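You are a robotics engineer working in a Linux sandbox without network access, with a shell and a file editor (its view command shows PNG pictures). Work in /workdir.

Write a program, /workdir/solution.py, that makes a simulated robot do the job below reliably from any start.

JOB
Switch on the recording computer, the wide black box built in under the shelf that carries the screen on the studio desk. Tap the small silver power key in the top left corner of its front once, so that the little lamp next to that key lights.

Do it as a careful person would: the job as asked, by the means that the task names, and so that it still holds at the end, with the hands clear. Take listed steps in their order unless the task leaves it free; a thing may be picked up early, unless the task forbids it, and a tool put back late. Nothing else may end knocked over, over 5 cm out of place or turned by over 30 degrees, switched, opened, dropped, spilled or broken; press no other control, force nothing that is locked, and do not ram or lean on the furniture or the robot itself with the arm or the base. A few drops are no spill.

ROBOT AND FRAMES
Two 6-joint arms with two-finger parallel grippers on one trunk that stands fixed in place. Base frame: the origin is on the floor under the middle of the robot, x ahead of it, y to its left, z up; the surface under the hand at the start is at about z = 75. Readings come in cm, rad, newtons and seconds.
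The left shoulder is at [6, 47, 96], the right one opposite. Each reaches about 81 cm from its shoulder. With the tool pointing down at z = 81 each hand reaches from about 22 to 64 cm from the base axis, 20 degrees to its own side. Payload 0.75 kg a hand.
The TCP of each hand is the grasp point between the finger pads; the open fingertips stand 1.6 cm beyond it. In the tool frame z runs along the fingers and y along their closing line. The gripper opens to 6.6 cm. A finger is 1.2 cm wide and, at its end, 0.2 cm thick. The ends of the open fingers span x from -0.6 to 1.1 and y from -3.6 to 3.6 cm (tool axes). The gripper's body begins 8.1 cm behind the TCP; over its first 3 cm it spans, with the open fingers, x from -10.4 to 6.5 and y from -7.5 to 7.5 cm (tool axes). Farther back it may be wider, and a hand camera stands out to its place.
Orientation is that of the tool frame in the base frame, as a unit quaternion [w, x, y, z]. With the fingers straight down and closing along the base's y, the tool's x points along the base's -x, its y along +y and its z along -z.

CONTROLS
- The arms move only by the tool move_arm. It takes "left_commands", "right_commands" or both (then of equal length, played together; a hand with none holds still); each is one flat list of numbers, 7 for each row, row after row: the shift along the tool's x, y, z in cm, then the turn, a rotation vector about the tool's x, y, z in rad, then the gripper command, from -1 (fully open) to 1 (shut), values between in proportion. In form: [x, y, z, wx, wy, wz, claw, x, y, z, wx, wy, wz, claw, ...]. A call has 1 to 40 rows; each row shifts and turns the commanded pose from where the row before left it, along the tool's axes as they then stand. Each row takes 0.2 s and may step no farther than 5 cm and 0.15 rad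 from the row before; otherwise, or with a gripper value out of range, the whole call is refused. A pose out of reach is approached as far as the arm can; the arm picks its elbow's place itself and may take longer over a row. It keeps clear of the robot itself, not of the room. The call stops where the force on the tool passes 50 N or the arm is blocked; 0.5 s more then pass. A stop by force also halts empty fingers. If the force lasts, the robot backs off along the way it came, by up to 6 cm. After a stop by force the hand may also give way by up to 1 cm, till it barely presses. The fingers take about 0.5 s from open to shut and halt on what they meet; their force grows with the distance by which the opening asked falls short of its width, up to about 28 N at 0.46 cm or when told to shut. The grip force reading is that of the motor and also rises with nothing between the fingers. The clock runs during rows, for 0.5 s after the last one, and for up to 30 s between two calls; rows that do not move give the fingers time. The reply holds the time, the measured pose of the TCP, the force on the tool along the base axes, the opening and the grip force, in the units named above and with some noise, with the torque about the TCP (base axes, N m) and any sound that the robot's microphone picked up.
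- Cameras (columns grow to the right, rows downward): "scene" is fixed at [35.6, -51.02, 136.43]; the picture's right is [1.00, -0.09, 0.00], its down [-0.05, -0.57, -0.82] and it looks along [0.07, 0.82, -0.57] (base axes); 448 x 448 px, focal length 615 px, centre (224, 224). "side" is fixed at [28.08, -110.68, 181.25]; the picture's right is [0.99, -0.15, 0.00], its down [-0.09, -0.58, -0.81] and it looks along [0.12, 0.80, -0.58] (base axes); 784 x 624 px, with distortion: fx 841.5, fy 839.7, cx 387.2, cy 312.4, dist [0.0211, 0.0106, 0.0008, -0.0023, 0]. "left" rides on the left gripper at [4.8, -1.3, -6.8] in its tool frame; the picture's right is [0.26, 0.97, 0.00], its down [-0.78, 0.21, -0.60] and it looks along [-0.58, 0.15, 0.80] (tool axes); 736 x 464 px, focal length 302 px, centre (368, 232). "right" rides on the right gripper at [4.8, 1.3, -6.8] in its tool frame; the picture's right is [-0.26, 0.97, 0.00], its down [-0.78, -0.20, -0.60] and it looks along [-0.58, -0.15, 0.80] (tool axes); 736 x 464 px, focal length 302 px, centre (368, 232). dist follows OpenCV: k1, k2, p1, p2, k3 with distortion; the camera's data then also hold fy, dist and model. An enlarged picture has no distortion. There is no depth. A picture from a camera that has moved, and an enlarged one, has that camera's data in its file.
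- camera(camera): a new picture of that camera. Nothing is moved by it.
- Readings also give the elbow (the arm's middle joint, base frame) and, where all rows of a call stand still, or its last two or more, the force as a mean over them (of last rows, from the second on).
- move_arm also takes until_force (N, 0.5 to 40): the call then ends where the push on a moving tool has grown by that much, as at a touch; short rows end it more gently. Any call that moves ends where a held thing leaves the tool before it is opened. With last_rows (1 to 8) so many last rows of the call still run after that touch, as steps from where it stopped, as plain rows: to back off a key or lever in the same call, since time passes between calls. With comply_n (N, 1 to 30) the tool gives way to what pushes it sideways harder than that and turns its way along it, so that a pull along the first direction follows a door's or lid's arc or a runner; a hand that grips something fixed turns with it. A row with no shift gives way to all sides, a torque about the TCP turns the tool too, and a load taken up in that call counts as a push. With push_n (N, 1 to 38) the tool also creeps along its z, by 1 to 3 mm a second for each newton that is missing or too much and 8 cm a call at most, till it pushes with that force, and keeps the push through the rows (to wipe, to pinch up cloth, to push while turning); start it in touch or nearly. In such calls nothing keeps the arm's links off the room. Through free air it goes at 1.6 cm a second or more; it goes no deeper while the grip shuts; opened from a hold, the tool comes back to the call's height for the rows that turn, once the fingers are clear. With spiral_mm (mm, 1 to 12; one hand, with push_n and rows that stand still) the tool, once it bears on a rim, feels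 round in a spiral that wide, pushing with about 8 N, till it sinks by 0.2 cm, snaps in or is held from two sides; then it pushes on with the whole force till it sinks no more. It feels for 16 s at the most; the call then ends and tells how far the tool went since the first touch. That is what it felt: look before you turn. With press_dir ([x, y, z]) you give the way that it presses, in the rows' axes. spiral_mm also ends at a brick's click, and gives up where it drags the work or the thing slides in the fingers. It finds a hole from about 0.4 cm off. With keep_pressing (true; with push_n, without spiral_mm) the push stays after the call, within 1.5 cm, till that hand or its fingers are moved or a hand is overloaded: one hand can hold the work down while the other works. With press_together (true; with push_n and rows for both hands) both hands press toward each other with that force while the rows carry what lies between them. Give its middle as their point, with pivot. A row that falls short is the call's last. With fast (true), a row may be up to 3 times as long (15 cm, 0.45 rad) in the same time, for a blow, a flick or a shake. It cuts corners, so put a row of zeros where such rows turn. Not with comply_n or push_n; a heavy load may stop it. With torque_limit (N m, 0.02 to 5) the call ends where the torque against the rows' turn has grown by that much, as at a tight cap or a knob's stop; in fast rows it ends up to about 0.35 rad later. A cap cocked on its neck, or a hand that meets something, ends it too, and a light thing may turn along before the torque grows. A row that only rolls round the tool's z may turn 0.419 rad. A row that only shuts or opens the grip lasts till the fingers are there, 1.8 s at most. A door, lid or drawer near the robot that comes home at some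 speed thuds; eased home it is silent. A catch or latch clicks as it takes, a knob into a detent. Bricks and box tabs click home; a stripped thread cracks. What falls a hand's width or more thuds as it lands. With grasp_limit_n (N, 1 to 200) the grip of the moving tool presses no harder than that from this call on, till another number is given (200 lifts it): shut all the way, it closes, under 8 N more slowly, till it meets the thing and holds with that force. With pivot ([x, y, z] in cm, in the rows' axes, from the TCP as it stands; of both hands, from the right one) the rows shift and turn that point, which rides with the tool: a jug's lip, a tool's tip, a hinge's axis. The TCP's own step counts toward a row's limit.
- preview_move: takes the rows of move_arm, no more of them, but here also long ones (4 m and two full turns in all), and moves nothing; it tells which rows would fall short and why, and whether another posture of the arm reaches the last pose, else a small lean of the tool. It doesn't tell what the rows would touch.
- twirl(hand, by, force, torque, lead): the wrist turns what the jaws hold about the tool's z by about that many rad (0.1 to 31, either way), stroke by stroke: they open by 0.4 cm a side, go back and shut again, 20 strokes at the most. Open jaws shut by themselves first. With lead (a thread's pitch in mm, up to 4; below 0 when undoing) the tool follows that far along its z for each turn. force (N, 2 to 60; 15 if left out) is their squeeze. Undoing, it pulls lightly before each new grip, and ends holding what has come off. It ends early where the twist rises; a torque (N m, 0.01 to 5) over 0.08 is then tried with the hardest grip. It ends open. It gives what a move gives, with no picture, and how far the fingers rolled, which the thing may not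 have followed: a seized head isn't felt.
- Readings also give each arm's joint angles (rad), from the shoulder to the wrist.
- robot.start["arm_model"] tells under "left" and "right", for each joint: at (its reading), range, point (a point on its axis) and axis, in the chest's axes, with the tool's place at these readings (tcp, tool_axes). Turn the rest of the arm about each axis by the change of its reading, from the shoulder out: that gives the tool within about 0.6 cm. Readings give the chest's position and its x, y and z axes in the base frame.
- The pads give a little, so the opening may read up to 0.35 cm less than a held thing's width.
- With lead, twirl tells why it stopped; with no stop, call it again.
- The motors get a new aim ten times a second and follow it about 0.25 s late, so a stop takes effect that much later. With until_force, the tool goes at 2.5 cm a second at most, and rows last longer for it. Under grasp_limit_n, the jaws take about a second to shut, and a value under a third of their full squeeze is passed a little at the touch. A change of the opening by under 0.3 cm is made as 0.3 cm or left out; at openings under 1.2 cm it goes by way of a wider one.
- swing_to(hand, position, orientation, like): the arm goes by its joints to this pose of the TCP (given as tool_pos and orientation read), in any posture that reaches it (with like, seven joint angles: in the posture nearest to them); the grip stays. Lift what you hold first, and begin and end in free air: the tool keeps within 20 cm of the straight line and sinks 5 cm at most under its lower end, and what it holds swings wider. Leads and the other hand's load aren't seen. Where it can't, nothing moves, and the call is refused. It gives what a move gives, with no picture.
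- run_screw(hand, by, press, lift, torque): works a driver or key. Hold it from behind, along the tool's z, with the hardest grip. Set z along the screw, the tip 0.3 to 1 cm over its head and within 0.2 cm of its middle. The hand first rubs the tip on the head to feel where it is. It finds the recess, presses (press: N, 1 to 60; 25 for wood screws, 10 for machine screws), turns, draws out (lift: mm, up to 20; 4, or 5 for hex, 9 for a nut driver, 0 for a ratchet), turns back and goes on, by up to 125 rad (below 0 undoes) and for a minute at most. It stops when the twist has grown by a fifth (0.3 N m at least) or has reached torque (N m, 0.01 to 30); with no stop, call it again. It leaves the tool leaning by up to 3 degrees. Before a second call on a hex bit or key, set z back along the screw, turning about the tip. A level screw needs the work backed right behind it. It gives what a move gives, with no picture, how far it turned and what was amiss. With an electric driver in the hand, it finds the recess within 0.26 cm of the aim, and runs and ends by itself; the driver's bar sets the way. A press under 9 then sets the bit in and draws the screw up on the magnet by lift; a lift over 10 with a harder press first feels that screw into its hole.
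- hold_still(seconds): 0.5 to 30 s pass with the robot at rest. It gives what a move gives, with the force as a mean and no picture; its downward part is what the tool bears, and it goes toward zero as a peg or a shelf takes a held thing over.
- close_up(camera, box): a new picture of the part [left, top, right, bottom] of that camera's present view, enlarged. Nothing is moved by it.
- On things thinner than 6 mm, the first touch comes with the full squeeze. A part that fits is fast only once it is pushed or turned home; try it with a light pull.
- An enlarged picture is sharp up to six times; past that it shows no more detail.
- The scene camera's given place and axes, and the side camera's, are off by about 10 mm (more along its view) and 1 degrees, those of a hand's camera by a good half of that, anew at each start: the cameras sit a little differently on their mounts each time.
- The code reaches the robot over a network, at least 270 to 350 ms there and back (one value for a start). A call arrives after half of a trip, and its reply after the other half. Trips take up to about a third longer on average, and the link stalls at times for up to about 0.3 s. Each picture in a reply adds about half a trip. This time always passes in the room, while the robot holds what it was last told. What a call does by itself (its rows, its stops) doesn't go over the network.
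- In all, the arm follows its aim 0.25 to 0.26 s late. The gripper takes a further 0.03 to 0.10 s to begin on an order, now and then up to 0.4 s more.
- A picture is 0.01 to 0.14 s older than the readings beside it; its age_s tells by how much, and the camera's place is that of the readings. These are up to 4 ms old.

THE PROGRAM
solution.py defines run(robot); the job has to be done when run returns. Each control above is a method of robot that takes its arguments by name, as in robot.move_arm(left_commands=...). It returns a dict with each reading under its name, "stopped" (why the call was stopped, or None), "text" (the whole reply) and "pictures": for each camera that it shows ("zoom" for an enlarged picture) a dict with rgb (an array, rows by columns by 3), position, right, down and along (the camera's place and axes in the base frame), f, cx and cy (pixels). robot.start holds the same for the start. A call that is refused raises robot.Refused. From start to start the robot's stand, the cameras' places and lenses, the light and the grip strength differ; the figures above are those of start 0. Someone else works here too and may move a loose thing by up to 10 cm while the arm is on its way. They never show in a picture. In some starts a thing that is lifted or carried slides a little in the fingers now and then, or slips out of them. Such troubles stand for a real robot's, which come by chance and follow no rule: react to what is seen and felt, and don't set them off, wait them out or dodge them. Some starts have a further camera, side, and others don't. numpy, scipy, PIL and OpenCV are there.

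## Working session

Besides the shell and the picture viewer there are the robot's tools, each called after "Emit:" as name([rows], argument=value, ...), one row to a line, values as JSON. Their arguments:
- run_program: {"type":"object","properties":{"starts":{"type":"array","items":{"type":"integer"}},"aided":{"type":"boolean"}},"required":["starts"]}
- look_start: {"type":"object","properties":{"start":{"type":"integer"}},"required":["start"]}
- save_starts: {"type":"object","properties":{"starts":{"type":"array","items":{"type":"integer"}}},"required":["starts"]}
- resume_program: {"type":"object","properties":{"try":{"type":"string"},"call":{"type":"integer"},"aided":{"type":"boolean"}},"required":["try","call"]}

Start 0 reads:
clock: 0.0
left_tool_pos: [32.82, 13.23, 100.98]
left_orientation: [-0.004, 0.001, 1.0, 0.005]
left_contact_force: [0.1, 1.1, -0.7]
left_ft_torque: [0.04, 0.06, 0.0]
left_width: 6.6
left_grasp_force: 0.2
left_joint angles: [0.899, 0.26, 0.0, 1.393, 0.0, 1.501, 0.897]
left_elbow: [14.4, 36.39, 123.4]
right_tool_pos: [33.46, -11.47, 100.05]
right_orientation: [-0.005, 0.0, 1.0, -0.005]
right_contact_force: [0.0, 0.1, -0.2]
right_ft_torque: [0.04, -0.03, 0.01]
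right_width: 6.6
right_grasp_force: 0.1
right_joint angles: [0.913, 0.328, 0.0, 1.326, 0.0, 1.503, 0.911]
right_elbow: [15.3, -34.89, 122.49]
chest position: [0.02, 0.0, 96.0]
chest axes: [[1.0, 0.0, 0.0], [0.0, 1.0, 0.0], [0.0, 0.0, 1.0]]
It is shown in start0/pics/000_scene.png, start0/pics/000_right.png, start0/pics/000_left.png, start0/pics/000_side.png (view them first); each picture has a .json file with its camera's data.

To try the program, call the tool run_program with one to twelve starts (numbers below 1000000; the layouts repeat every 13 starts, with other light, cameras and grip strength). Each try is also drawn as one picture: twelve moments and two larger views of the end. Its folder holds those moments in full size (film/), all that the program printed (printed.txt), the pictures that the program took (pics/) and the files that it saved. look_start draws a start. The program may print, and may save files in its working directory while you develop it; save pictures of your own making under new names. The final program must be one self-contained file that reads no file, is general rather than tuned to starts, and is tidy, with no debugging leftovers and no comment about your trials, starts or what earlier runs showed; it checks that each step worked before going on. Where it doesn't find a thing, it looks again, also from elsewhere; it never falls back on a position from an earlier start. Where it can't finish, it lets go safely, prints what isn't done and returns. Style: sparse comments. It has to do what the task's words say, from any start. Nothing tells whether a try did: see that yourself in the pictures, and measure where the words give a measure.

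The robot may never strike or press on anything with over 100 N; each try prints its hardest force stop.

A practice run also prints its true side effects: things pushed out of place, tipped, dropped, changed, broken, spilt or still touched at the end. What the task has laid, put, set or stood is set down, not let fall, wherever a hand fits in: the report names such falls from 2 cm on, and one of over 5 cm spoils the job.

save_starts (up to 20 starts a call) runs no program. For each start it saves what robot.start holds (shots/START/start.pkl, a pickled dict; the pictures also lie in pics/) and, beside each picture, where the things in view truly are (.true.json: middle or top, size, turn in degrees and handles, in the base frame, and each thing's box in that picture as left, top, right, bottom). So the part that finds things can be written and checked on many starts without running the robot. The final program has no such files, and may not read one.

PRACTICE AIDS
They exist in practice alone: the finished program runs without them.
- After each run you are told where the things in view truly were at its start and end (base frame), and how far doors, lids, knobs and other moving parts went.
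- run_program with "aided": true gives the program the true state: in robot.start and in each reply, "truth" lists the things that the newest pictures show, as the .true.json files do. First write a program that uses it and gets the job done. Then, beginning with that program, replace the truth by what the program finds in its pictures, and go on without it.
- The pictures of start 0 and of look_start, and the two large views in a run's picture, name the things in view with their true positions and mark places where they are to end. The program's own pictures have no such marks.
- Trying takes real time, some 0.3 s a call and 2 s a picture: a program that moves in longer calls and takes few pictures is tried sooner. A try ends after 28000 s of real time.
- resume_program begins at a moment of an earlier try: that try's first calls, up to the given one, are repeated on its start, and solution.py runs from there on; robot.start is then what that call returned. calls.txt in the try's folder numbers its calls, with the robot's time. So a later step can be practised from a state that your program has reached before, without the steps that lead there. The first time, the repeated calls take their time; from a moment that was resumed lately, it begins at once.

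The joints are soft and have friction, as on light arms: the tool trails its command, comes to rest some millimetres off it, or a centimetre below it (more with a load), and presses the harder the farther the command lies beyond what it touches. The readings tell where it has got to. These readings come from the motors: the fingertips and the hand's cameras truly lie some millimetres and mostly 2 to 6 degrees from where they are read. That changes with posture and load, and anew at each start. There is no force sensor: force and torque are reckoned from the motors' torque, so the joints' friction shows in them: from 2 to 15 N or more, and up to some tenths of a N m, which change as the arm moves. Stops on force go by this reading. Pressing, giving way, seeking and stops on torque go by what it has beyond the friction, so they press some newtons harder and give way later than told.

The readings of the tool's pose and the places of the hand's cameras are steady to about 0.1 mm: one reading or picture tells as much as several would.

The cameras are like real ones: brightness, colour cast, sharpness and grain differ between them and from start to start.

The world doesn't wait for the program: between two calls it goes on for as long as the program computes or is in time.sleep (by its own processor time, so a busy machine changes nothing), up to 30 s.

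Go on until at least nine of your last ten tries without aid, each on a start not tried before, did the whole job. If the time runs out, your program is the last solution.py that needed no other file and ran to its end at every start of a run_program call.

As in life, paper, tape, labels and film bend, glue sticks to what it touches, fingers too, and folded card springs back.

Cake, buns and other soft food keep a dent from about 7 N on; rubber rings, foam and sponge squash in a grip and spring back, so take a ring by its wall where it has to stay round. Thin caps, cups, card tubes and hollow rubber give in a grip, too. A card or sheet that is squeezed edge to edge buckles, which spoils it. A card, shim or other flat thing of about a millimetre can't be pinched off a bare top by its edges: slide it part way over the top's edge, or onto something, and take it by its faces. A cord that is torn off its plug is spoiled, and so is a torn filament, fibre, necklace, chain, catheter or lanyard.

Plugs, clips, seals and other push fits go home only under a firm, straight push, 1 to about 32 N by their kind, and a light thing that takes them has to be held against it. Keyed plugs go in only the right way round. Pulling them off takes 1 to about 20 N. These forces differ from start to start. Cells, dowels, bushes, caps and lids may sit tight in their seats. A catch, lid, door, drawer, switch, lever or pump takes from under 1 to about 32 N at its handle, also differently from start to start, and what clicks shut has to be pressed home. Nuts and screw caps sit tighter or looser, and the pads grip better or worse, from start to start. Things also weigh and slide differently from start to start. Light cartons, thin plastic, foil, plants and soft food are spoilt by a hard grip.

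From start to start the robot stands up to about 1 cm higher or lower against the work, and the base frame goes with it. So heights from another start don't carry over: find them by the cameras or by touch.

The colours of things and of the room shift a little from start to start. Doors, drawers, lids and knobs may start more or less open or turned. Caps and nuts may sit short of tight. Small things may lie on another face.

```bash
cd /workdir; ls -laR . | head -50; cat start0/pics/*.json
```

```text
.:
total 16
drwxr-xr-x  4 agent agent 4096 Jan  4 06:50 .
drwxr-xr-x 22 root  root  4096 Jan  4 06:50 ..
drwxr-xr-x  2 agent agent 4096 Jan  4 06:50 pics
drwxr-xr-x  3 agent agent 4096 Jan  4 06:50 start0

./pics:
total 8
drwxr-xr-x 2 agent agent 4096 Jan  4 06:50 .
drwxr-xr-x 4 agent agent 4096 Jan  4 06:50 ..

./start0:
total 12
drwxr-xr-x 3 agent agent 4096 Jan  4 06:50 .
drwxr-xr-x 4 agent agent 4096 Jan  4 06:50 ..
drwxr-xr-x 2 agent agent 4096 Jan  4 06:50 pics

./start0/pics:
total 1908
drwxr-xr-x 2 agent agent   4096 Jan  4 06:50 .
drwxr-xr-x 3 agent agent   4096 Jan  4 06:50 ..
-rw-r--r-- 1 agent agent    195 Jan  1  1970 000_left.json
-rw-r--r-- 1 agent agent 430453 Jan  1  1970 000_left.png
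-rw-r--r-- 1 agent agent    198 Jan  1  1970 000_right.json
-rw-r--r-- 1 agent agent 447143 Jan  1  1970 000_right.png
-rw-r--r-- 1 agent agent    194 Jan  1  1970 000_scene.json
-rw-r--r-- 1 agent agent 312547 Jan  1  1970 000_scene.png
-rw-r--r-- 1 agent agent    275 Jan  1  1970 000_side.json
-rw-r--r-- 1 agent agent 728475 Jan  1  1970 000_side.png
{"position": [28.05, 11.84, 107.82], "right": [-0.2557, 0.9666, 0.0134], "down": [0.7811, 0.1984, 0.592], "along": [0.5696, 0.1618, -0.8059], "f": 302.5, "cx": 368.0, "cy": 232.0, "age_s": 0.031}{"position": [28.86, -10.16, 106.79], "right": [0.2547, 0.9669, -0.0122], "down": [0.7816, -0.1984, 0.5915], "along": [0.5695, -0.1602, -0.8063], "f": 302.5, "cx": 368.0, "cy": 232.0, "age_s": 0.04}{"position": [35.6, -51.02, 136.43], "right": [0.9962, -0.0871, 0.0], "down": [-0.0495, -0.5658, -0.823], "along": [0.0717, 0.8199, -0.568], "f": 615.4, "cx": 224.0, "cy": 224.0, "age_s": 0.079}{"position": [28.08, -110.68, 181.25], "right": [0.989, -0.1478, 0.0], "down": [-0.0864, -0.5781, -0.8114], "along": [0.1199, 0.8025, -0.5845], "f": 841.5, "cx": 387.2, "cy": 312.4, "fy": 839.7, "dist": [0.0211, 0.0106, 0.0008, -0.0023, 0], "model": "radial", "age_s": 0.064}
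```

View /workdir/start0/pics/000_scene.png

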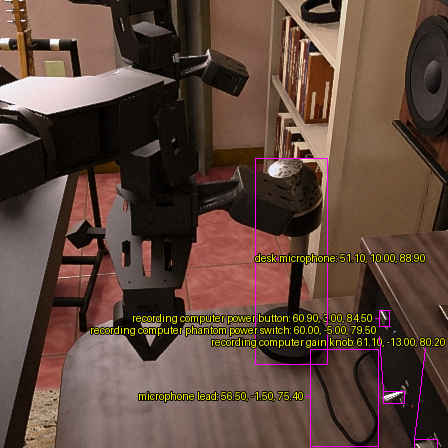

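View /workdir/start0/pics/000_side.png

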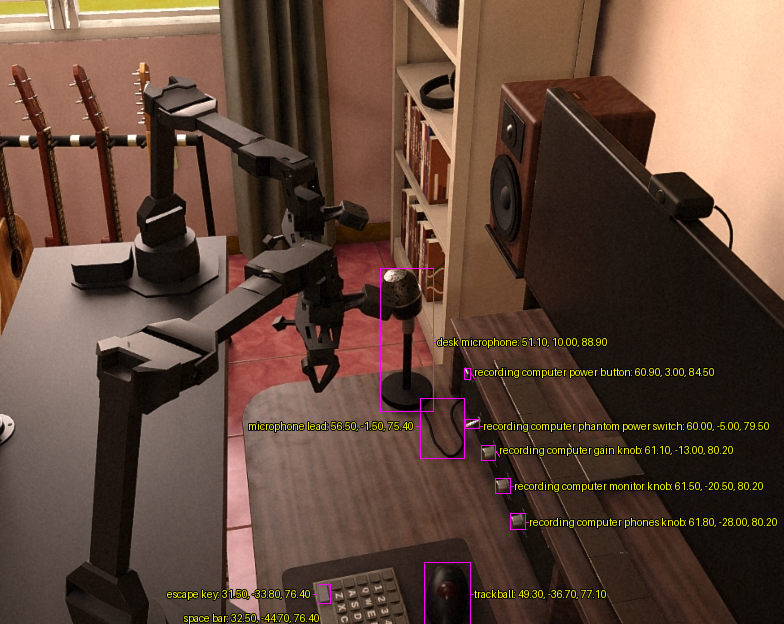

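View /workdir/start0/pics/000_left.png

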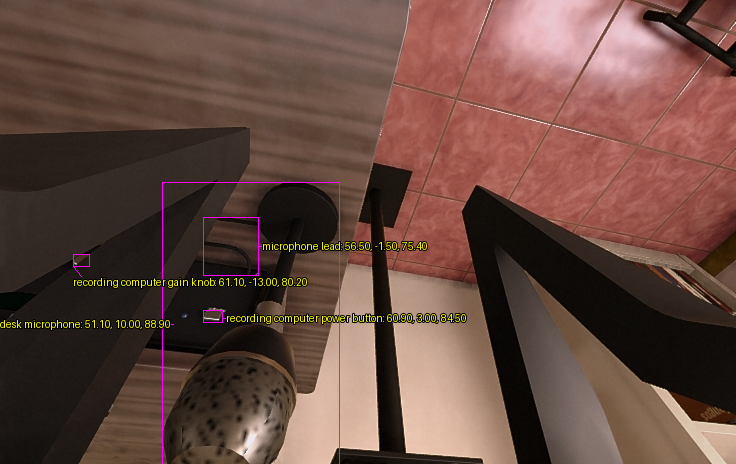

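View /workdir/start0/pics/000_right.png

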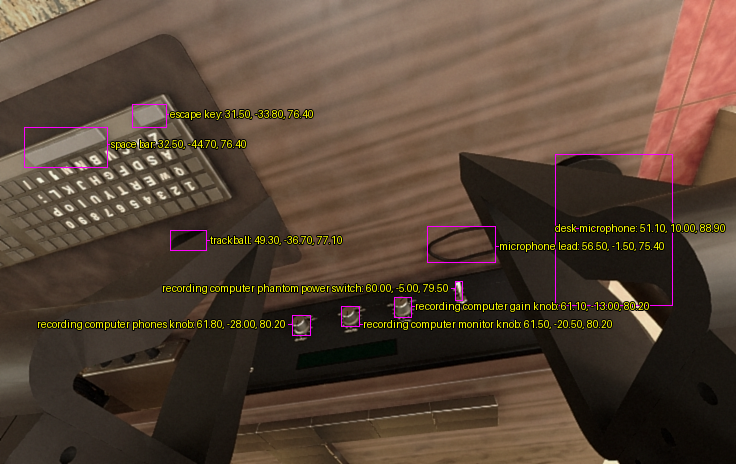

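Emit:
save_starts(starts=[0,1,2,3,4,5,6,7,8,9,10,11,12,13,14,15,16,17,18,19])

```text
shots/0: start.pkl, pics/000_scene.true.json, pics/000_right.true.json, pics/000_left.true.json, pics/000_side.true.json
shots/1: start.pkl, pics/000_scene.true.json, pics/000_right.true.json, pics/000_left.true.json, pics/000_side.true.json
shots/2: start.pkl, pics/000_scene.true.json, pics/000_right.true.json, pics/000_left.true.json, pics/000_side.true.json
shots/3: start.pkl, pics/000_scene.true.json, pics/000_right.true.json, pics/000_left.true.json, pics/000_side.true.json
shots/4: start.pkl, pics/000_scene.true.json, pics/000_right.true.json, pics/000_left.true.json, pics/000_side.true.json
shots/5: start.pkl, pics/000_scene.true.json, pics/000_right.true.json, pics/000_left.true.json, pics/000_side.true.json
shots/6: start.pkl, pics/000_scene.true.json, pics/000_right.true.json, pics/000_left.true.json, pics/000_side.true.json
shots/7: start.pkl, pics/000_scene.true.json, pics/000_right.true.json, pics/000_left.true.json, pics/000_side.true.json
shots/8: start.pkl, pics/000_scene.true.json, pics/000_right.true.json, pics/000_left.true.json, pics/000_side.true.json
shots/9: start.pkl, pics/000_scene.true.json, pics/000_right.true.json, pics/000_left.true.json, pics/000_side.true.json
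shots/10: start.pkl, pics/000_scene.true.json, pics/000_right.true.json, pics/000_left.true.json, pics/000_side.true.json
shots/11: start.pkl, pics/000_scene.true.json, pics/000_right.true.json, pics/000_left.true.json, pics/000_side.true.json
shots/12: start.pkl, pics/000_scene.true.json, pics/000_right.true.json, pics/000_left.true.json, pics/000_side.true.json
shots/13: start.pkl, pics/000_scene.true.json, pics/000_right.true.json, pics/000_left.true.json, pics/000_side.true.json
shots/14: start.pkl, pics/000_scene.true.json, pics/000_right.true.json, pics/000_left.true.json, pics/000_side.true.json
shots/15: start.pkl, pics/000_scene.true.json, pics/000_right.true.json, pics/000_left.true.json, pics/000_side.true.json
shots/16: start.pkl, pics/000_scene.true.json, pics/000_right.true.json, pics/000_left.true.json, pics/000_side.true.json
shots/17: start.pkl, pics/000_scene.true.json, pics/000_right.true.json, pics/000_left.true.json, pics/000_side.true.json
shots/18: start.pkl, pics/000_scene.true.json, pics/000_right.true.json, pics/000_left.true.json, pics/000_side.true.json
shots/19: start.pkl, pics/000_scene.true.json, pics/000_right.true.json, pics/000_left.true.json, pics/000_side.true.json
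```

```bash
cd /workdir; cat shots/0/pics/000_side.true.json; echo; python3 -c "
import pickle,json,numpy as np
s=pickle.load(open('shots/0/start.pkl','rb'))
for k,v in s.items():
    if k=='pictures':
        for c,p in v.items(): print(c,{a:(b if a!='rgb' else b.shape) for a,b in p.items()})
    else: print(k,repr(v))
"; nproc; python3 -c "import cv2,scipy;print(cv2.__version__,scipy.__version__)"
```

```text
{"time_s": 0.0, "things": [{"name": "recording computer power button", "centre": [60.9, 3.0, 84.5], "handles": [[60.6, 3.0, 84.5]], "moves": "slides", "axis": [1.0, 0.05, 0.0], "now": -0.0, "shut_open": [0.0, 0.3], "box": [464, 368, 470, 379]}, {"name": "desk microphone", "centre": [51.1, 10.0, 88.9], "size": [10.1, 10.0, 27.9], "yaw": 3.0, "tilt": 0, "foot_top_z": [75.0, 102.9], "box": [380, 268, 433, 411]}, {"name": "escape key", "centre": [31.5, -33.8, 76.4], "handles": [[31.5, -33.8, 76.6]], "moves": "slides", "axis": [0.0, 0.0, -1.0], "now": -0.0, "shut_open": [0.0, 0.3], "box": [317, 584, 330, 603]}, {"name": "recording computer gain knob", "centre": [61.1, -13.0, 80.2], "handles": [[60.8, -13.0, 80.2]], "moves": "turns", "axis": [1.0, 0.05, 0.0], "pivot": [62.1, -13.0, 80.2], "now": -0.0, "shut_open": [0.0, 270.0], "box": [481, 445, 495, 460]}, {"name": "recording computer phantom power switch", "centre": [60.0, -5.0, 79.5], "handles": [[59.6, -5.1, 79.3]], "moves": "turns", "axis": [-0.05, 1.0, 0.0], "pivot": [61.4, -5.0, 80.2], "now": -0.0, "shut_open": [0.0, 50.0], "box": [465, 419, 479, 428]}, {"name": "microphone lead", "centre": [56.5, -1.5, 75.4], "corners": [[53.1, 5.1, 75.7], [55.4, -7.7, 75.2], [57.2, -7.5, 75.2], [60.9, 4.7, 77.0]], "top_z": 77.0, "box": [420, 398, 464, 458]}, {"name": "recording computer monitor knob", "centre": [61.5, -20.5,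 80.2], "handles": [[61.2, -20.5, 80.2]], "moves": "turns", "axis": [1.0, 0.05, 0.0], "pivot": [62.5, -20.4, 80.2], "now": 135.0, "shut_open": [0.0, 270.0], "box": [495, 478, 510, 493]}, {"name": "trackball", "centre": [49.3, -36.7, 77.1], "size": [6.6, 11.6, 3.7], "yaw": -17.0, "tilt": 0, "foot_top_z": [75.3, 79.0], "box": [424, 562, 470, 632]}, {"name": "recording computer phones knob", "centre": [61.8, -28.0, 80.2], "handles": [[61.5, -28.0, 80.2]], "moves": "turns", "axis": [1.0, 0.05, 0.0], "pivot": [62.8, -27.9, 80.2], "now": 135.0, "shut_open": [0.0, 270.0], "box": [510, 513, 525, 529]}, {"name": "space bar", "centre": [32.5, -44.7, 76.4], "handles": [[32.5, -44.7, 76.6]], "moves": "slides", "axis": [0.0, 0.0, -1.0], "now": -0.0, "shut_open": [0.0, 0.3], "box": [326, 628, 337, 632]}]}
stopped None
text 'clock: 0.0\nleft_tool_pos: [32.82, 13.23, 100.98]\nleft_orientation: [-0.004, 0.001, 1.0, 0.005]\nleft_contact_force: [0.1, 1.1, -0.7]\nleft_ft_torque: [0.04, 0.06, 0.0]\nleft_width: 6.6\nleft_grasp_force: 0.2\nleft_joint angles: [0.899, 0.26, 0.0, 1.393, 0.0, 1.501, 0.897]\nleft_elbow: [14.4, 36.39, 123.4]\nright_tool_pos: [33.46, -11.47, 100.05]\nright_orientation: [-0.005, 0.0, 1.0, -0.005]\nright_contact_force: [0.0, 0.1, -0.2]\nright_ft_torque: [0.04, -0.03, 0.01]\nright_width: 6.6\nright_grasp_force: 0.1\nright_joint angles: [0.913, 0.328, 0.0, 1.326, 0.0, 1.503, 0.911]\nright_elbow: [15.3, -34.89, 122.49]\nchest position: [0.02, 0.0, 96.0]\nchest axes: [[1.0, 0.0, 0.0], [0.0, 1.0, 0.0], [0.0, 0.0, 1.0]]'
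clock 0.0
left_tool_pos [32.82, 13.23, 100.98]
left_orientation [-0.004, 0.001, 1.0, 0.005]
left_contact_force [0.1, 1.1, -0.7]
left_ft_torque [0.04, 0.06, 0.0]
left_width 6.6
left_grasp_force 0.2
left_joint angles [0.899, 0.26, 0.0, 1.393, 0.0, 1.501, 0.897]
left_elbow [14.4, 36.39, 123.4]
right_tool_pos [33.46, -11.47, 100.05]
right_orientation [-0.005, 0.0, 1.0, -0.005]
right_contact_force [0.0, 0.1, -0.2]
right_ft_torque [0.04, -0.03, 0.01]
right_width 6.6
right_grasp_force 0.1
right_joint angles [0.913, 0.328, 0.0, 1.326, 0.0, 1.503, 0.911]
right_elbow [15.3, -34.89, 122.49]
chest position [0.02, 0.0, 96.0]
chest axes [[1.0, 0.0, 0.0], [0.0, 1.0, 0.0], [0.0, 0.0, 1.0]]
scene {'position': array([ 35.6 , -51.02, 136.43]), 'right': array([ 0.9962, -0.0871,  0.    ]), 'down': array([-0.0495, -0.5658, -0.823 ]), 'along': array([ 0.0717,  0.8199, -0.568 ]), 'f': 615.4, 'cx': 224.0, 'cy': 224.0, 'age_s': 0.079, 'rgb': (448, 448, 3)}
right {'position': array([ 28.86, -10.16, 106.79]), 'right': array([ 0.2547,  0.9669, -0.0122]), 'down': array([ 0.7816, -0.1984,  0.5915]), 'along': array([ 0.5695, -0.1602, -0.8063]), 'f': 302.5, 'cx': 368.0, 'cy': 232.0, 'age_s': 0.04, 'rgb': (464, 736, 3)}
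left {'position': array([ 28.05,  11.84, 107.82]), 'right': array([-0.2557,  0.9666,  0.0134]), 'down': array([0.7811, 0.1984, 0.592 ]), 'along': array([ 0.5696,  0.1618, -0.8059]), 'f': 302.5, 'cx': 368.0, 'cy': 232.0, 'age_s': 0.031, 'rgb': (464, 736, 3)}
side {'position': array([  28.08, -110.68,  181.25]), 'right': array([ 0.989 , -0.1478,  0.    ]), 'down': array([-0.0864, -0.5781, -0.8114]), 'along': array([ 0.1199,  0.8025, -0.5845]), 'f': 841.5, 'cx': 387.2, 'cy': 312.4, 'fy': 839.7, 'dist': array([ 0.0211,  0.0106,  0.0008, -0.0023,  0.    ]), 'model': 'radial', 'age_s': 0.064, 'rgb': (624, 784, 3)}
arm_model {'left': {'at': [0.89937, 0.26093, 0.0, 1.39277, 0.00035, 1.50151, 0.89727], 'range': [[-3.05433, 3.05433], [-1.81514, 1.22173], [0.0, 0.0], [0.03491, 3.10669], [-3.05433, 3.05433], [-1.8326, 2.19911], [-3.05433, 3.05433]], 'point': [[6.0, 47.0, -4.8], [6.0, 47.0, 0.0], [6.0, 47.0, 0.0], [14.39, 36.44, 27.45], [26.79, 20.83, 25.79], [33.0, 13.03, 24.97], [32.9, 13.14, 14.49]], 'axis': [[0.0, 0.0, -1.0], [0.7829, 0.6222, 0.0], [0.0, 0.0, 0.0], [0.7829, 0.6222, 0.0], [-0.62, 0.7802, 0.0828], [0.7829, 0.6222, -0.0003], [0.0087, -0.0104, 0.9999]], 'slides': [False, False, False, False, False, False, False], 'tcp': [32.83, 13.24, 4.99], 'tool_axes': [[-1.0, 0.0012, 0.0079], [0.0012, 0.9999, 0.0104], [-0.0079, 0.0104, -0.9999]]}, 'right': {'at': [0.91281, 0.3276, 0.0, 1.32593, 0.00035, 1.50273, 0.91159], 'range': [[-3.05433, 3.05433], [-1.81514, 1.22173], [0.0, 0.0], [0.03491, 3.10669], [-3.05433, 3.05433], [-1.8326, 2.19911], [-3.05433, 3.05433]], 'point': [[6.0, -47.0, -4.81], [6.0, -47.0, 0.0], [6.0, -47.0, 0.0], [15.35, -34.9, 26.49], [27.54, -19.13, 24.84], [33.63, -11.24, 24.01], [33.54, -11.36, 13.54]], 'axis': [[0.0, 0.0, 1.0], [-0.7913, 0.6115, 0.0], [0.0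, 0.0, 0.0], [-0.7913, 0.6115, 0.0], [0.6094, 0.7886, -0.0825], [-0.7912, 0.6115, 0.0004], [-0.0091, -0.0112, -0.9999]], 'slides': [False, False, False, False, False, False, False], 'tcp': [33.46, -11.47, 4.04], 'tool_axes': [[-1.0, -0.0004, 0.0084], [-0.0005, 0.9999, -0.0112], [-0.0083, -0.0112, -0.9999]]}}
2
4.12.0 1.16.1
```

```bash
cd /workdir; cat > tbl.py <<'E'
import pickle,json,glob,sys,numpy as np
def truth(i):
    t={}
    for f in glob.glob(f'shots/{i}/pics/*.true.json'):
        for th in json.load(open(f))['things']: t[th['name']]=th
    return t
if __name__=='__main__':
  for i in sorted(int(p.split('/')[1]) for p in glob.glob('shots/*')):
    s=pickle.load(open(f'shots/{i}/start.pkl','rb')); t=truth(i)
    b=t.get('recording computer power button',{}); m=t.get('desk microphone',{}); ph=t.get('recording computer phantom power switch',{})
    print(i,list(s['pictures']),'btn',b.get('handles'),b.get('axis'),'mic',m.get('centre'),m.get('size'),'ph',ph.get('centre'),ph.get('now'),'L',s['left_tool_pos'],'R',s['right_tool_pos'],s['chest position'], s['pictures']['scene']['position'])
    print('    ',sorted(t))
E
python3 tbl.py
python3 -c "
import pickle,numpy as np,cv2
for cam in ['scene','left','right']:
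    ims=[pickle.load(open(f'shots/{i}/start.pkl','rb'))['pictures'][cam]['rgb'] for i in range(12)]
    n=4 if cam=='scene' else 3
    M=np.vstack([np.hstack(ims[j:j+n]) for j in range(0,12,n)])
    cv2.imwrite(f'pics/m_{cam}.png',M[:,:,::-1])
"
```

```text
0 ['scene', 'right', 'left', 'side'] btn [[60.6, 3.0, 84.5]] [1.0, 0.05, 0.0] mic [51.1, 10.0, 88.9] [10.1, 10.0, 27.9] ph [60.0, -5.0, 79.5] -0.0 L [32.82, 13.23, 100.98] R [33.46, -11.47, 100.05] [0.02, 0.0, 96.0] [ 35.6  -51.02 136.43]
     ['desk microphone', 'escape key', 'microphone lead', 'recording computer gain knob', 'recording computer monitor knob', 'recording computer phantom power switch', 'recording computer phones knob', 'recording computer power button', 'space bar', 'trackball']
1 ['scene', 'right', 'left', 'side'] btn [[58.6, -5.0, 84.8]] [1.0, -0.09, 0.0] mic [50.1, 3.3, 89.3] [10.1, 10.0, 27.9] ph [56.9, -12.8, 79.9] -0.0 L [33.67, 10.76, 98.51] R [37.13, -19.11, 97.42] [-0.01, 0.0, 96.0] [ 42.45 -59.09 134.15]
     ['computer keyboard', 'desk microphone', 'escape key', 'microphone lead', 'recording computer gain knob', 'recording computer monitor knob', 'recording computer phantom power switch', 'recording computer phones knob', 'recording computer power button', 'space bar', 'trackball', 'wide screen']
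2 ['scene', 'right', 'left', 'side'] btn [[63.7, -36.4, 85.4]] [1.0, -0.09, 0.0] mic [55.3, -28.1, 89.8] [10.1, 10.0, 27.9] ph [62.0, -44.3, 80.4] -0.0 L [28.76, -3.15, 95.67] R [27.97, -37.52, 104.55] [0.01, -0.01, 96.0] [ 40.56  29.11 144.38]
     ['desk microphone', 'escape key', 'microphone lead', 'recording computer gain knob', 'recording computer phantom power switch', 'recording computer power button']
3 ['scene', 'right', 'left', 'side'] btn [[62.4, 8.0, 84.0]] [1.0, 0.06, 0.0] mic [52.9, 15.0, 88.4] [10.1, 10.0, 27.9] ph [61.9, 0.0, 79.0] -0.0 L [31.31, 16.65, 104.45] R [27.81, -8.47, 105.83] [-0.01, 0.02, 95.98] [ 42.01 -37.24 148.94]
     ['desk microphone', 'escape key', 'microphone lead', 'recording computer gain knob', 'recording computer phantom power switch', 'recording computer power button', 'space bar']
4 ['scene', 'right', 'left', 'side'] btn [[63.3, 4.5, 84.8]] [1.0, -0.07, 0.0] mic [54.6, 12.6, 89.2] [10.1, 10.0, 27.9] ph [61.7, -3.4, 79.8] -0.0 L [37.59, 18.3, 101.33] R [27.9, -8.05, 106.47] [-0.02, -0.01, 96.0] [ 20.92 -43.22 136.73]
     ['desk microphone', 'escape key', 'microphone lead', 'recording computer gain knob', 'recording computer monitor knob', 'recording computer phantom power switch', 'recording computer power button', 'space bar', 'trackball']
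5 ['scene', 'right', 'left', 'side'] btn [[58.8, 5.8, 83.9]] [1.0, -0.02, 0.0] mic [49.7, 13.5, 88.3] [10.1, 10.0, 27.9] ph [57.6, -2.1, 78.9] -0.0 L [35.39, 22.32, 104.89] R [34.01, -9.72, 97.83] [-0.0, -0.02, 96.01] [ 39.49 -46.88 135.41]
     ['computer keyboard', 'desk microphone', 'escape key', 'microphone lead', 'recording computer gain knob', 'recording computer monitor knob', 'recording computer phantom power switch', 'recording computer phones knob', 'recording computer power button', 'space bar', 'trackball', 'wide screen']
6 ['scene', 'right', 'left', 'side'] btn [[61.3, 0.5, 84.7]] [1.0, -0.01, 0.0] mic [52.2, 8.1, 89.2] [10.1, 10.0, 27.9] ph [60.2, -7.5, 79.8] -0.0 L [39.14, 14.71, 95.11] R [32.93, -12.94, 101.2] [-0.01, 0.01, 96.0] [ 42.6  -48.97 140.67]
     ['desk microphone', 'escape key', 'microphone lead', 'recording computer gain knob', 'recording computer monitor knob', 'recording computer phantom power switch', 'recording computer phones knob', 'recording computer power button', 'space bar', 'trackball']
7 ['scene', 'right', 'left', 'side'] btn [[59.5, 9.2, 84.3]] [1.0, 0.04, 0.0] mic [50.0, 16.3, 88.8] [10.1, 10.0, 27.9] ph [58.8, 1.1, 79.4] -0.0 L [36.91, 19.68, 103.07] R [34.14, -9.18, 102.95] [0.01, 0.01, 96.0] [ 29.55 -45.84 137.14]
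     ['desk microphone', 'escape key', 'microphone lead', 'recording computer gain knob', 'recording computer monitor knob', 'recording computer phantom power switch', 'recording computer phones knob', 'recording computer power button', 'space bar', 'trackball', 'wide screen']
8 ['scene', 'right', 'left', 'side'] btn [[59.4, -5.6, 84.2]] [0.99, -0.11, 0.0] mic [51.1, 2.9, 88.6] [10.1, 10.0, 27.9] ph [57.6, -13.4, 79.2] -0.0 L [39.41, 13.82, 96.84] R [36.66, -20.1, 103.59] [0.0, -0.01, 96.0] [ 20.11 -55.76 130.75]
     ['desk microphone', 'escape key', 'microphone lead', 'recording computer gain knob', 'recording computer monitor knob', 'recording computer phantom power switch', 'recording computer phones knob', 'recording computer power button', 'space bar', 'trackball', 'wide screen']
9 ['scene', 'right', 'left', 'side'] btn [[59.2, 6.1, 84.1]] [1.0, -0.02, 0.0] mic [50.2, 13.8, 88.5] [10.1, 10.0, 27.9] ph [58.0, -1.9, 79.1] -0.0 L [36.93, 19.49, 100.23] R [34.5, -7.8, 97.14] [0.01, -0.01, 96.02] [ 30.74  89.89 151.14]
     ['computer keyboard', 'desk microphone', 'escape key', 'microphone lead', 'recording computer gain knob', 'recording computer monitor knob', 'recording computer phantom power switch', 'recording computer phones knob', 'recording computer power button', 'space bar', 'trackball']
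10 ['scene', 'right', 'left', 'side'] btn [[58.4, 0.5, 85.3]] [1.0, 0.0, 0.0] mic [49.3, 8.0, 89.7] [10.1, 10.0, 27.9] ph [57.4, -7.5, 80.3] -0.0 L [38.12, 17.18, 98.33] R [31.61, -16.0, 105.78] [-0.0, -0.01, 96.02] [ 40.76 -56.5  131.11]
     ['desk microphone', 'escape key', 'microphone lead', 'recording computer gain knob', 'recording computer monitor knob', 'recording computer phantom power switch', 'recording computer phones knob', 'recording computer power button', 'space bar', 'trackball', 'wide screen']
11 ['scene', 'right', 'left', 'side'] btn [[58.2, 9.1, 84.5]] [1.0, 0.04, 0.0] mic [48.7, 16.2, 88.9] [10.1, 10.0, 27.9] ph [57.6, 1.1, 79.5] -0.0 L [37.08, 19.41, 103.48] R [35.08, -4.76, 103.26] [0.01, 0.0, 96.01] [ 29.47 -49.22 128.79]
     ['desk microphone', 'escape key', 'microphone lead', 'recording computer gain knob', 'recording computer monitor knob', 'recording computer phantom power switch', 'recording computer phones knob', 'recording computer power button', 'space bar', 'trackball', 'wide screen']
12 ['scene', 'right', 'left', 'side'] btn [[59.5, -5.9, 83.8]] [0.99, -0.11, 0.0] mic [51.2, 2.6, 88.3] [10.1, 10.0, 27.9] ph [57.6, -13.7, 78.9] -0.0 L [26.7, 11.47, 106.79] R [36.46, -20.44, 104.9] [-0.0, 0.0, 96.0] [ 33.88 -50.07 147.02]
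     ['desk microphone', 'escape key', 'microphone lead', 'recording computer gain knob', 'recording computer monitor knob', 'recording computer phantom power switch', 'recording computer phones knob', 'recording computer power button', 'space bar', 'trackball', 'wide screen']
13 ['scene', 'right', 'left', 'side'] btn [[60.6, 3.0, 84.5]] [1.0, 0.05, 0.0] mic [51.1, 10.0, 88.9] [10.1, 10.0, 27.9] ph [60.0, -5.1, 79.5] -0.0 L [39.16, 14.52, 97.9] R [37.85, -17.76, 99.86] [-0.0, 0.0, 96.0] [ 36.83 -57.44 131.73]
     ['computer keyboard', 'desk microphone', 'escape key', 'microphone lead', 'recording computer gain knob', 'recording computer monitor knob', 'recording computer phantom power switch', 'recording computer phones knob', 'recording computer power button', 'space bar', 'trackball', 'wide screen']
14 ['scene', 'right', 'left', 'side'] btn [[58.6, -4.9, 84.8]] [1.0, -0.09, 0.0] mic [50.1, 3.3, 89.3] [10.1, 10.0, 27.9] ph [56.9, -12.8, 79.9] -0.0 L [27.82, 8.24, 107.63] R [31.81, -15.51, 105.87] [-0.01, -0.01, 96.0] [ 26.04 -54.66 137.45]
     ['desk microphone', 'escape key', 'microphone lead', 'recording computer gain knob', 'recording computer monitor knob', 'recording computer phantom power switch', 'recording computer phones knob', 'recording computer power button', 'space bar', 'trackball']
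15 ['scene', 'right', 'left', 'side'] btn [[63.7, -36.4, 85.4]] [1.0, -0.09, 0.0] mic [55.3, -28.1, 89.8] [10.1, 10.0, 27.9] ph [62.0, -44.3, 80.4] -0.0 L [28.84, -2.53, 95.68] R [34.55, -44.58, 107.41] [0.01, 0.02, 96.02] [ 35.87  64.24 155.04]
     ['desk microphone', 'escape key', 'microphone lead', 'recording computer gain knob', 'recording computer monitor knob', 'recording computer phantom power switch', 'recording computer phones knob', 'recording computer power button', 'trackball']
16 ['scene', 'right', 'left', 'side'] btn [[62.4, 8.0, 84.0]] [1.0, 0.06, 0.0] mic [52.9, 15.0, 88.4] [10.1, 10.0, 27.9] ph [61.9, 0.0, 79.0] -0.0 L [31.66, 16.01, 107.22] R [40.29, -11.2, 96.71] [0.0, -0.02, 96.01] [ -1.91  38.11 128.29]
     ['computer keyboard', 'desk microphone', 'escape key', 'microphone lead', 'recording computer gain knob', 'recording computer monitor knob', 'recording computer phantom power switch', 'recording computer phones knob', 'recording computer power button', 'space bar', 'trackball', 'wide screen']
17 ['scene', 'right', 'left', 'side'] btn [[63.3, 4.5, 84.8]] [1.0, -0.07, 0.0] mic [54.6, 12.6, 89.2] [10.1, 10.0, 27.9] ph [61.7, -3.4, 79.8] -0.0 L [30.86, 17.4, 106.66] R [38.91, -15.28, 95.21] [0.01, 0.0, 95.99] [ 48.8   58.83 130.61]
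     ['computer keyboard', 'desk microphone', 'enter key', 'escape key', 'microphone lead', 'recording computer gain knob', 'recording computer monitor knob', 'recording computer phantom power switch', 'recording computer phones knob', 'recording computer power button', 'space bar', 'trackball', 'wide screen']
18 ['scene', 'right', 'left', 'side'] btn [[58.8, 5.8, 83.9]] [1.0, -0.02, 0.0] mic [49.7, 13.5, 88.3] [10.1, 10.0, 27.9] ph [57.6, -2.1, 78.9] -0.0 L [40.26, 25.38, 98.57] R [33.65, -11.02, 100.17] [0.01, 0.02, 96.01] [ 36.8  -38.89 143.45]
     ['computer keyboard', 'desk microphone', 'escape key', 'microphone lead', 'recording computer gain knob', 'recording computer monitor knob', 'recording computer phantom power switch', 'recording computer phones knob', 'recording computer power button', 'space bar', 'trackball', 'wide screen']
19 ['scene', 'right', 'left', 'side'] btn [[61.3, 0.5, 84.7]] [1.0, -0.01, 0.0] mic [52.2, 8.1, 89.2] [10.1, 10.0, 27.9] ph [60.2, -7.5, 79.8] -0.0 L [33.34, 12.12, 102.1] R [31.19, -16.72, 107.0] [0.01, -0.01, 96.01] [ 38.62 -56.55 135.28]
     ['desk microphone', 'escape key', 'microphone lead', 'recording computer gain knob', 'recording computer monitor knob', 'recording computer phantom power switch', 'recording computer phones knob', 'recording computer power button', 'space bar', 'trackball']
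```

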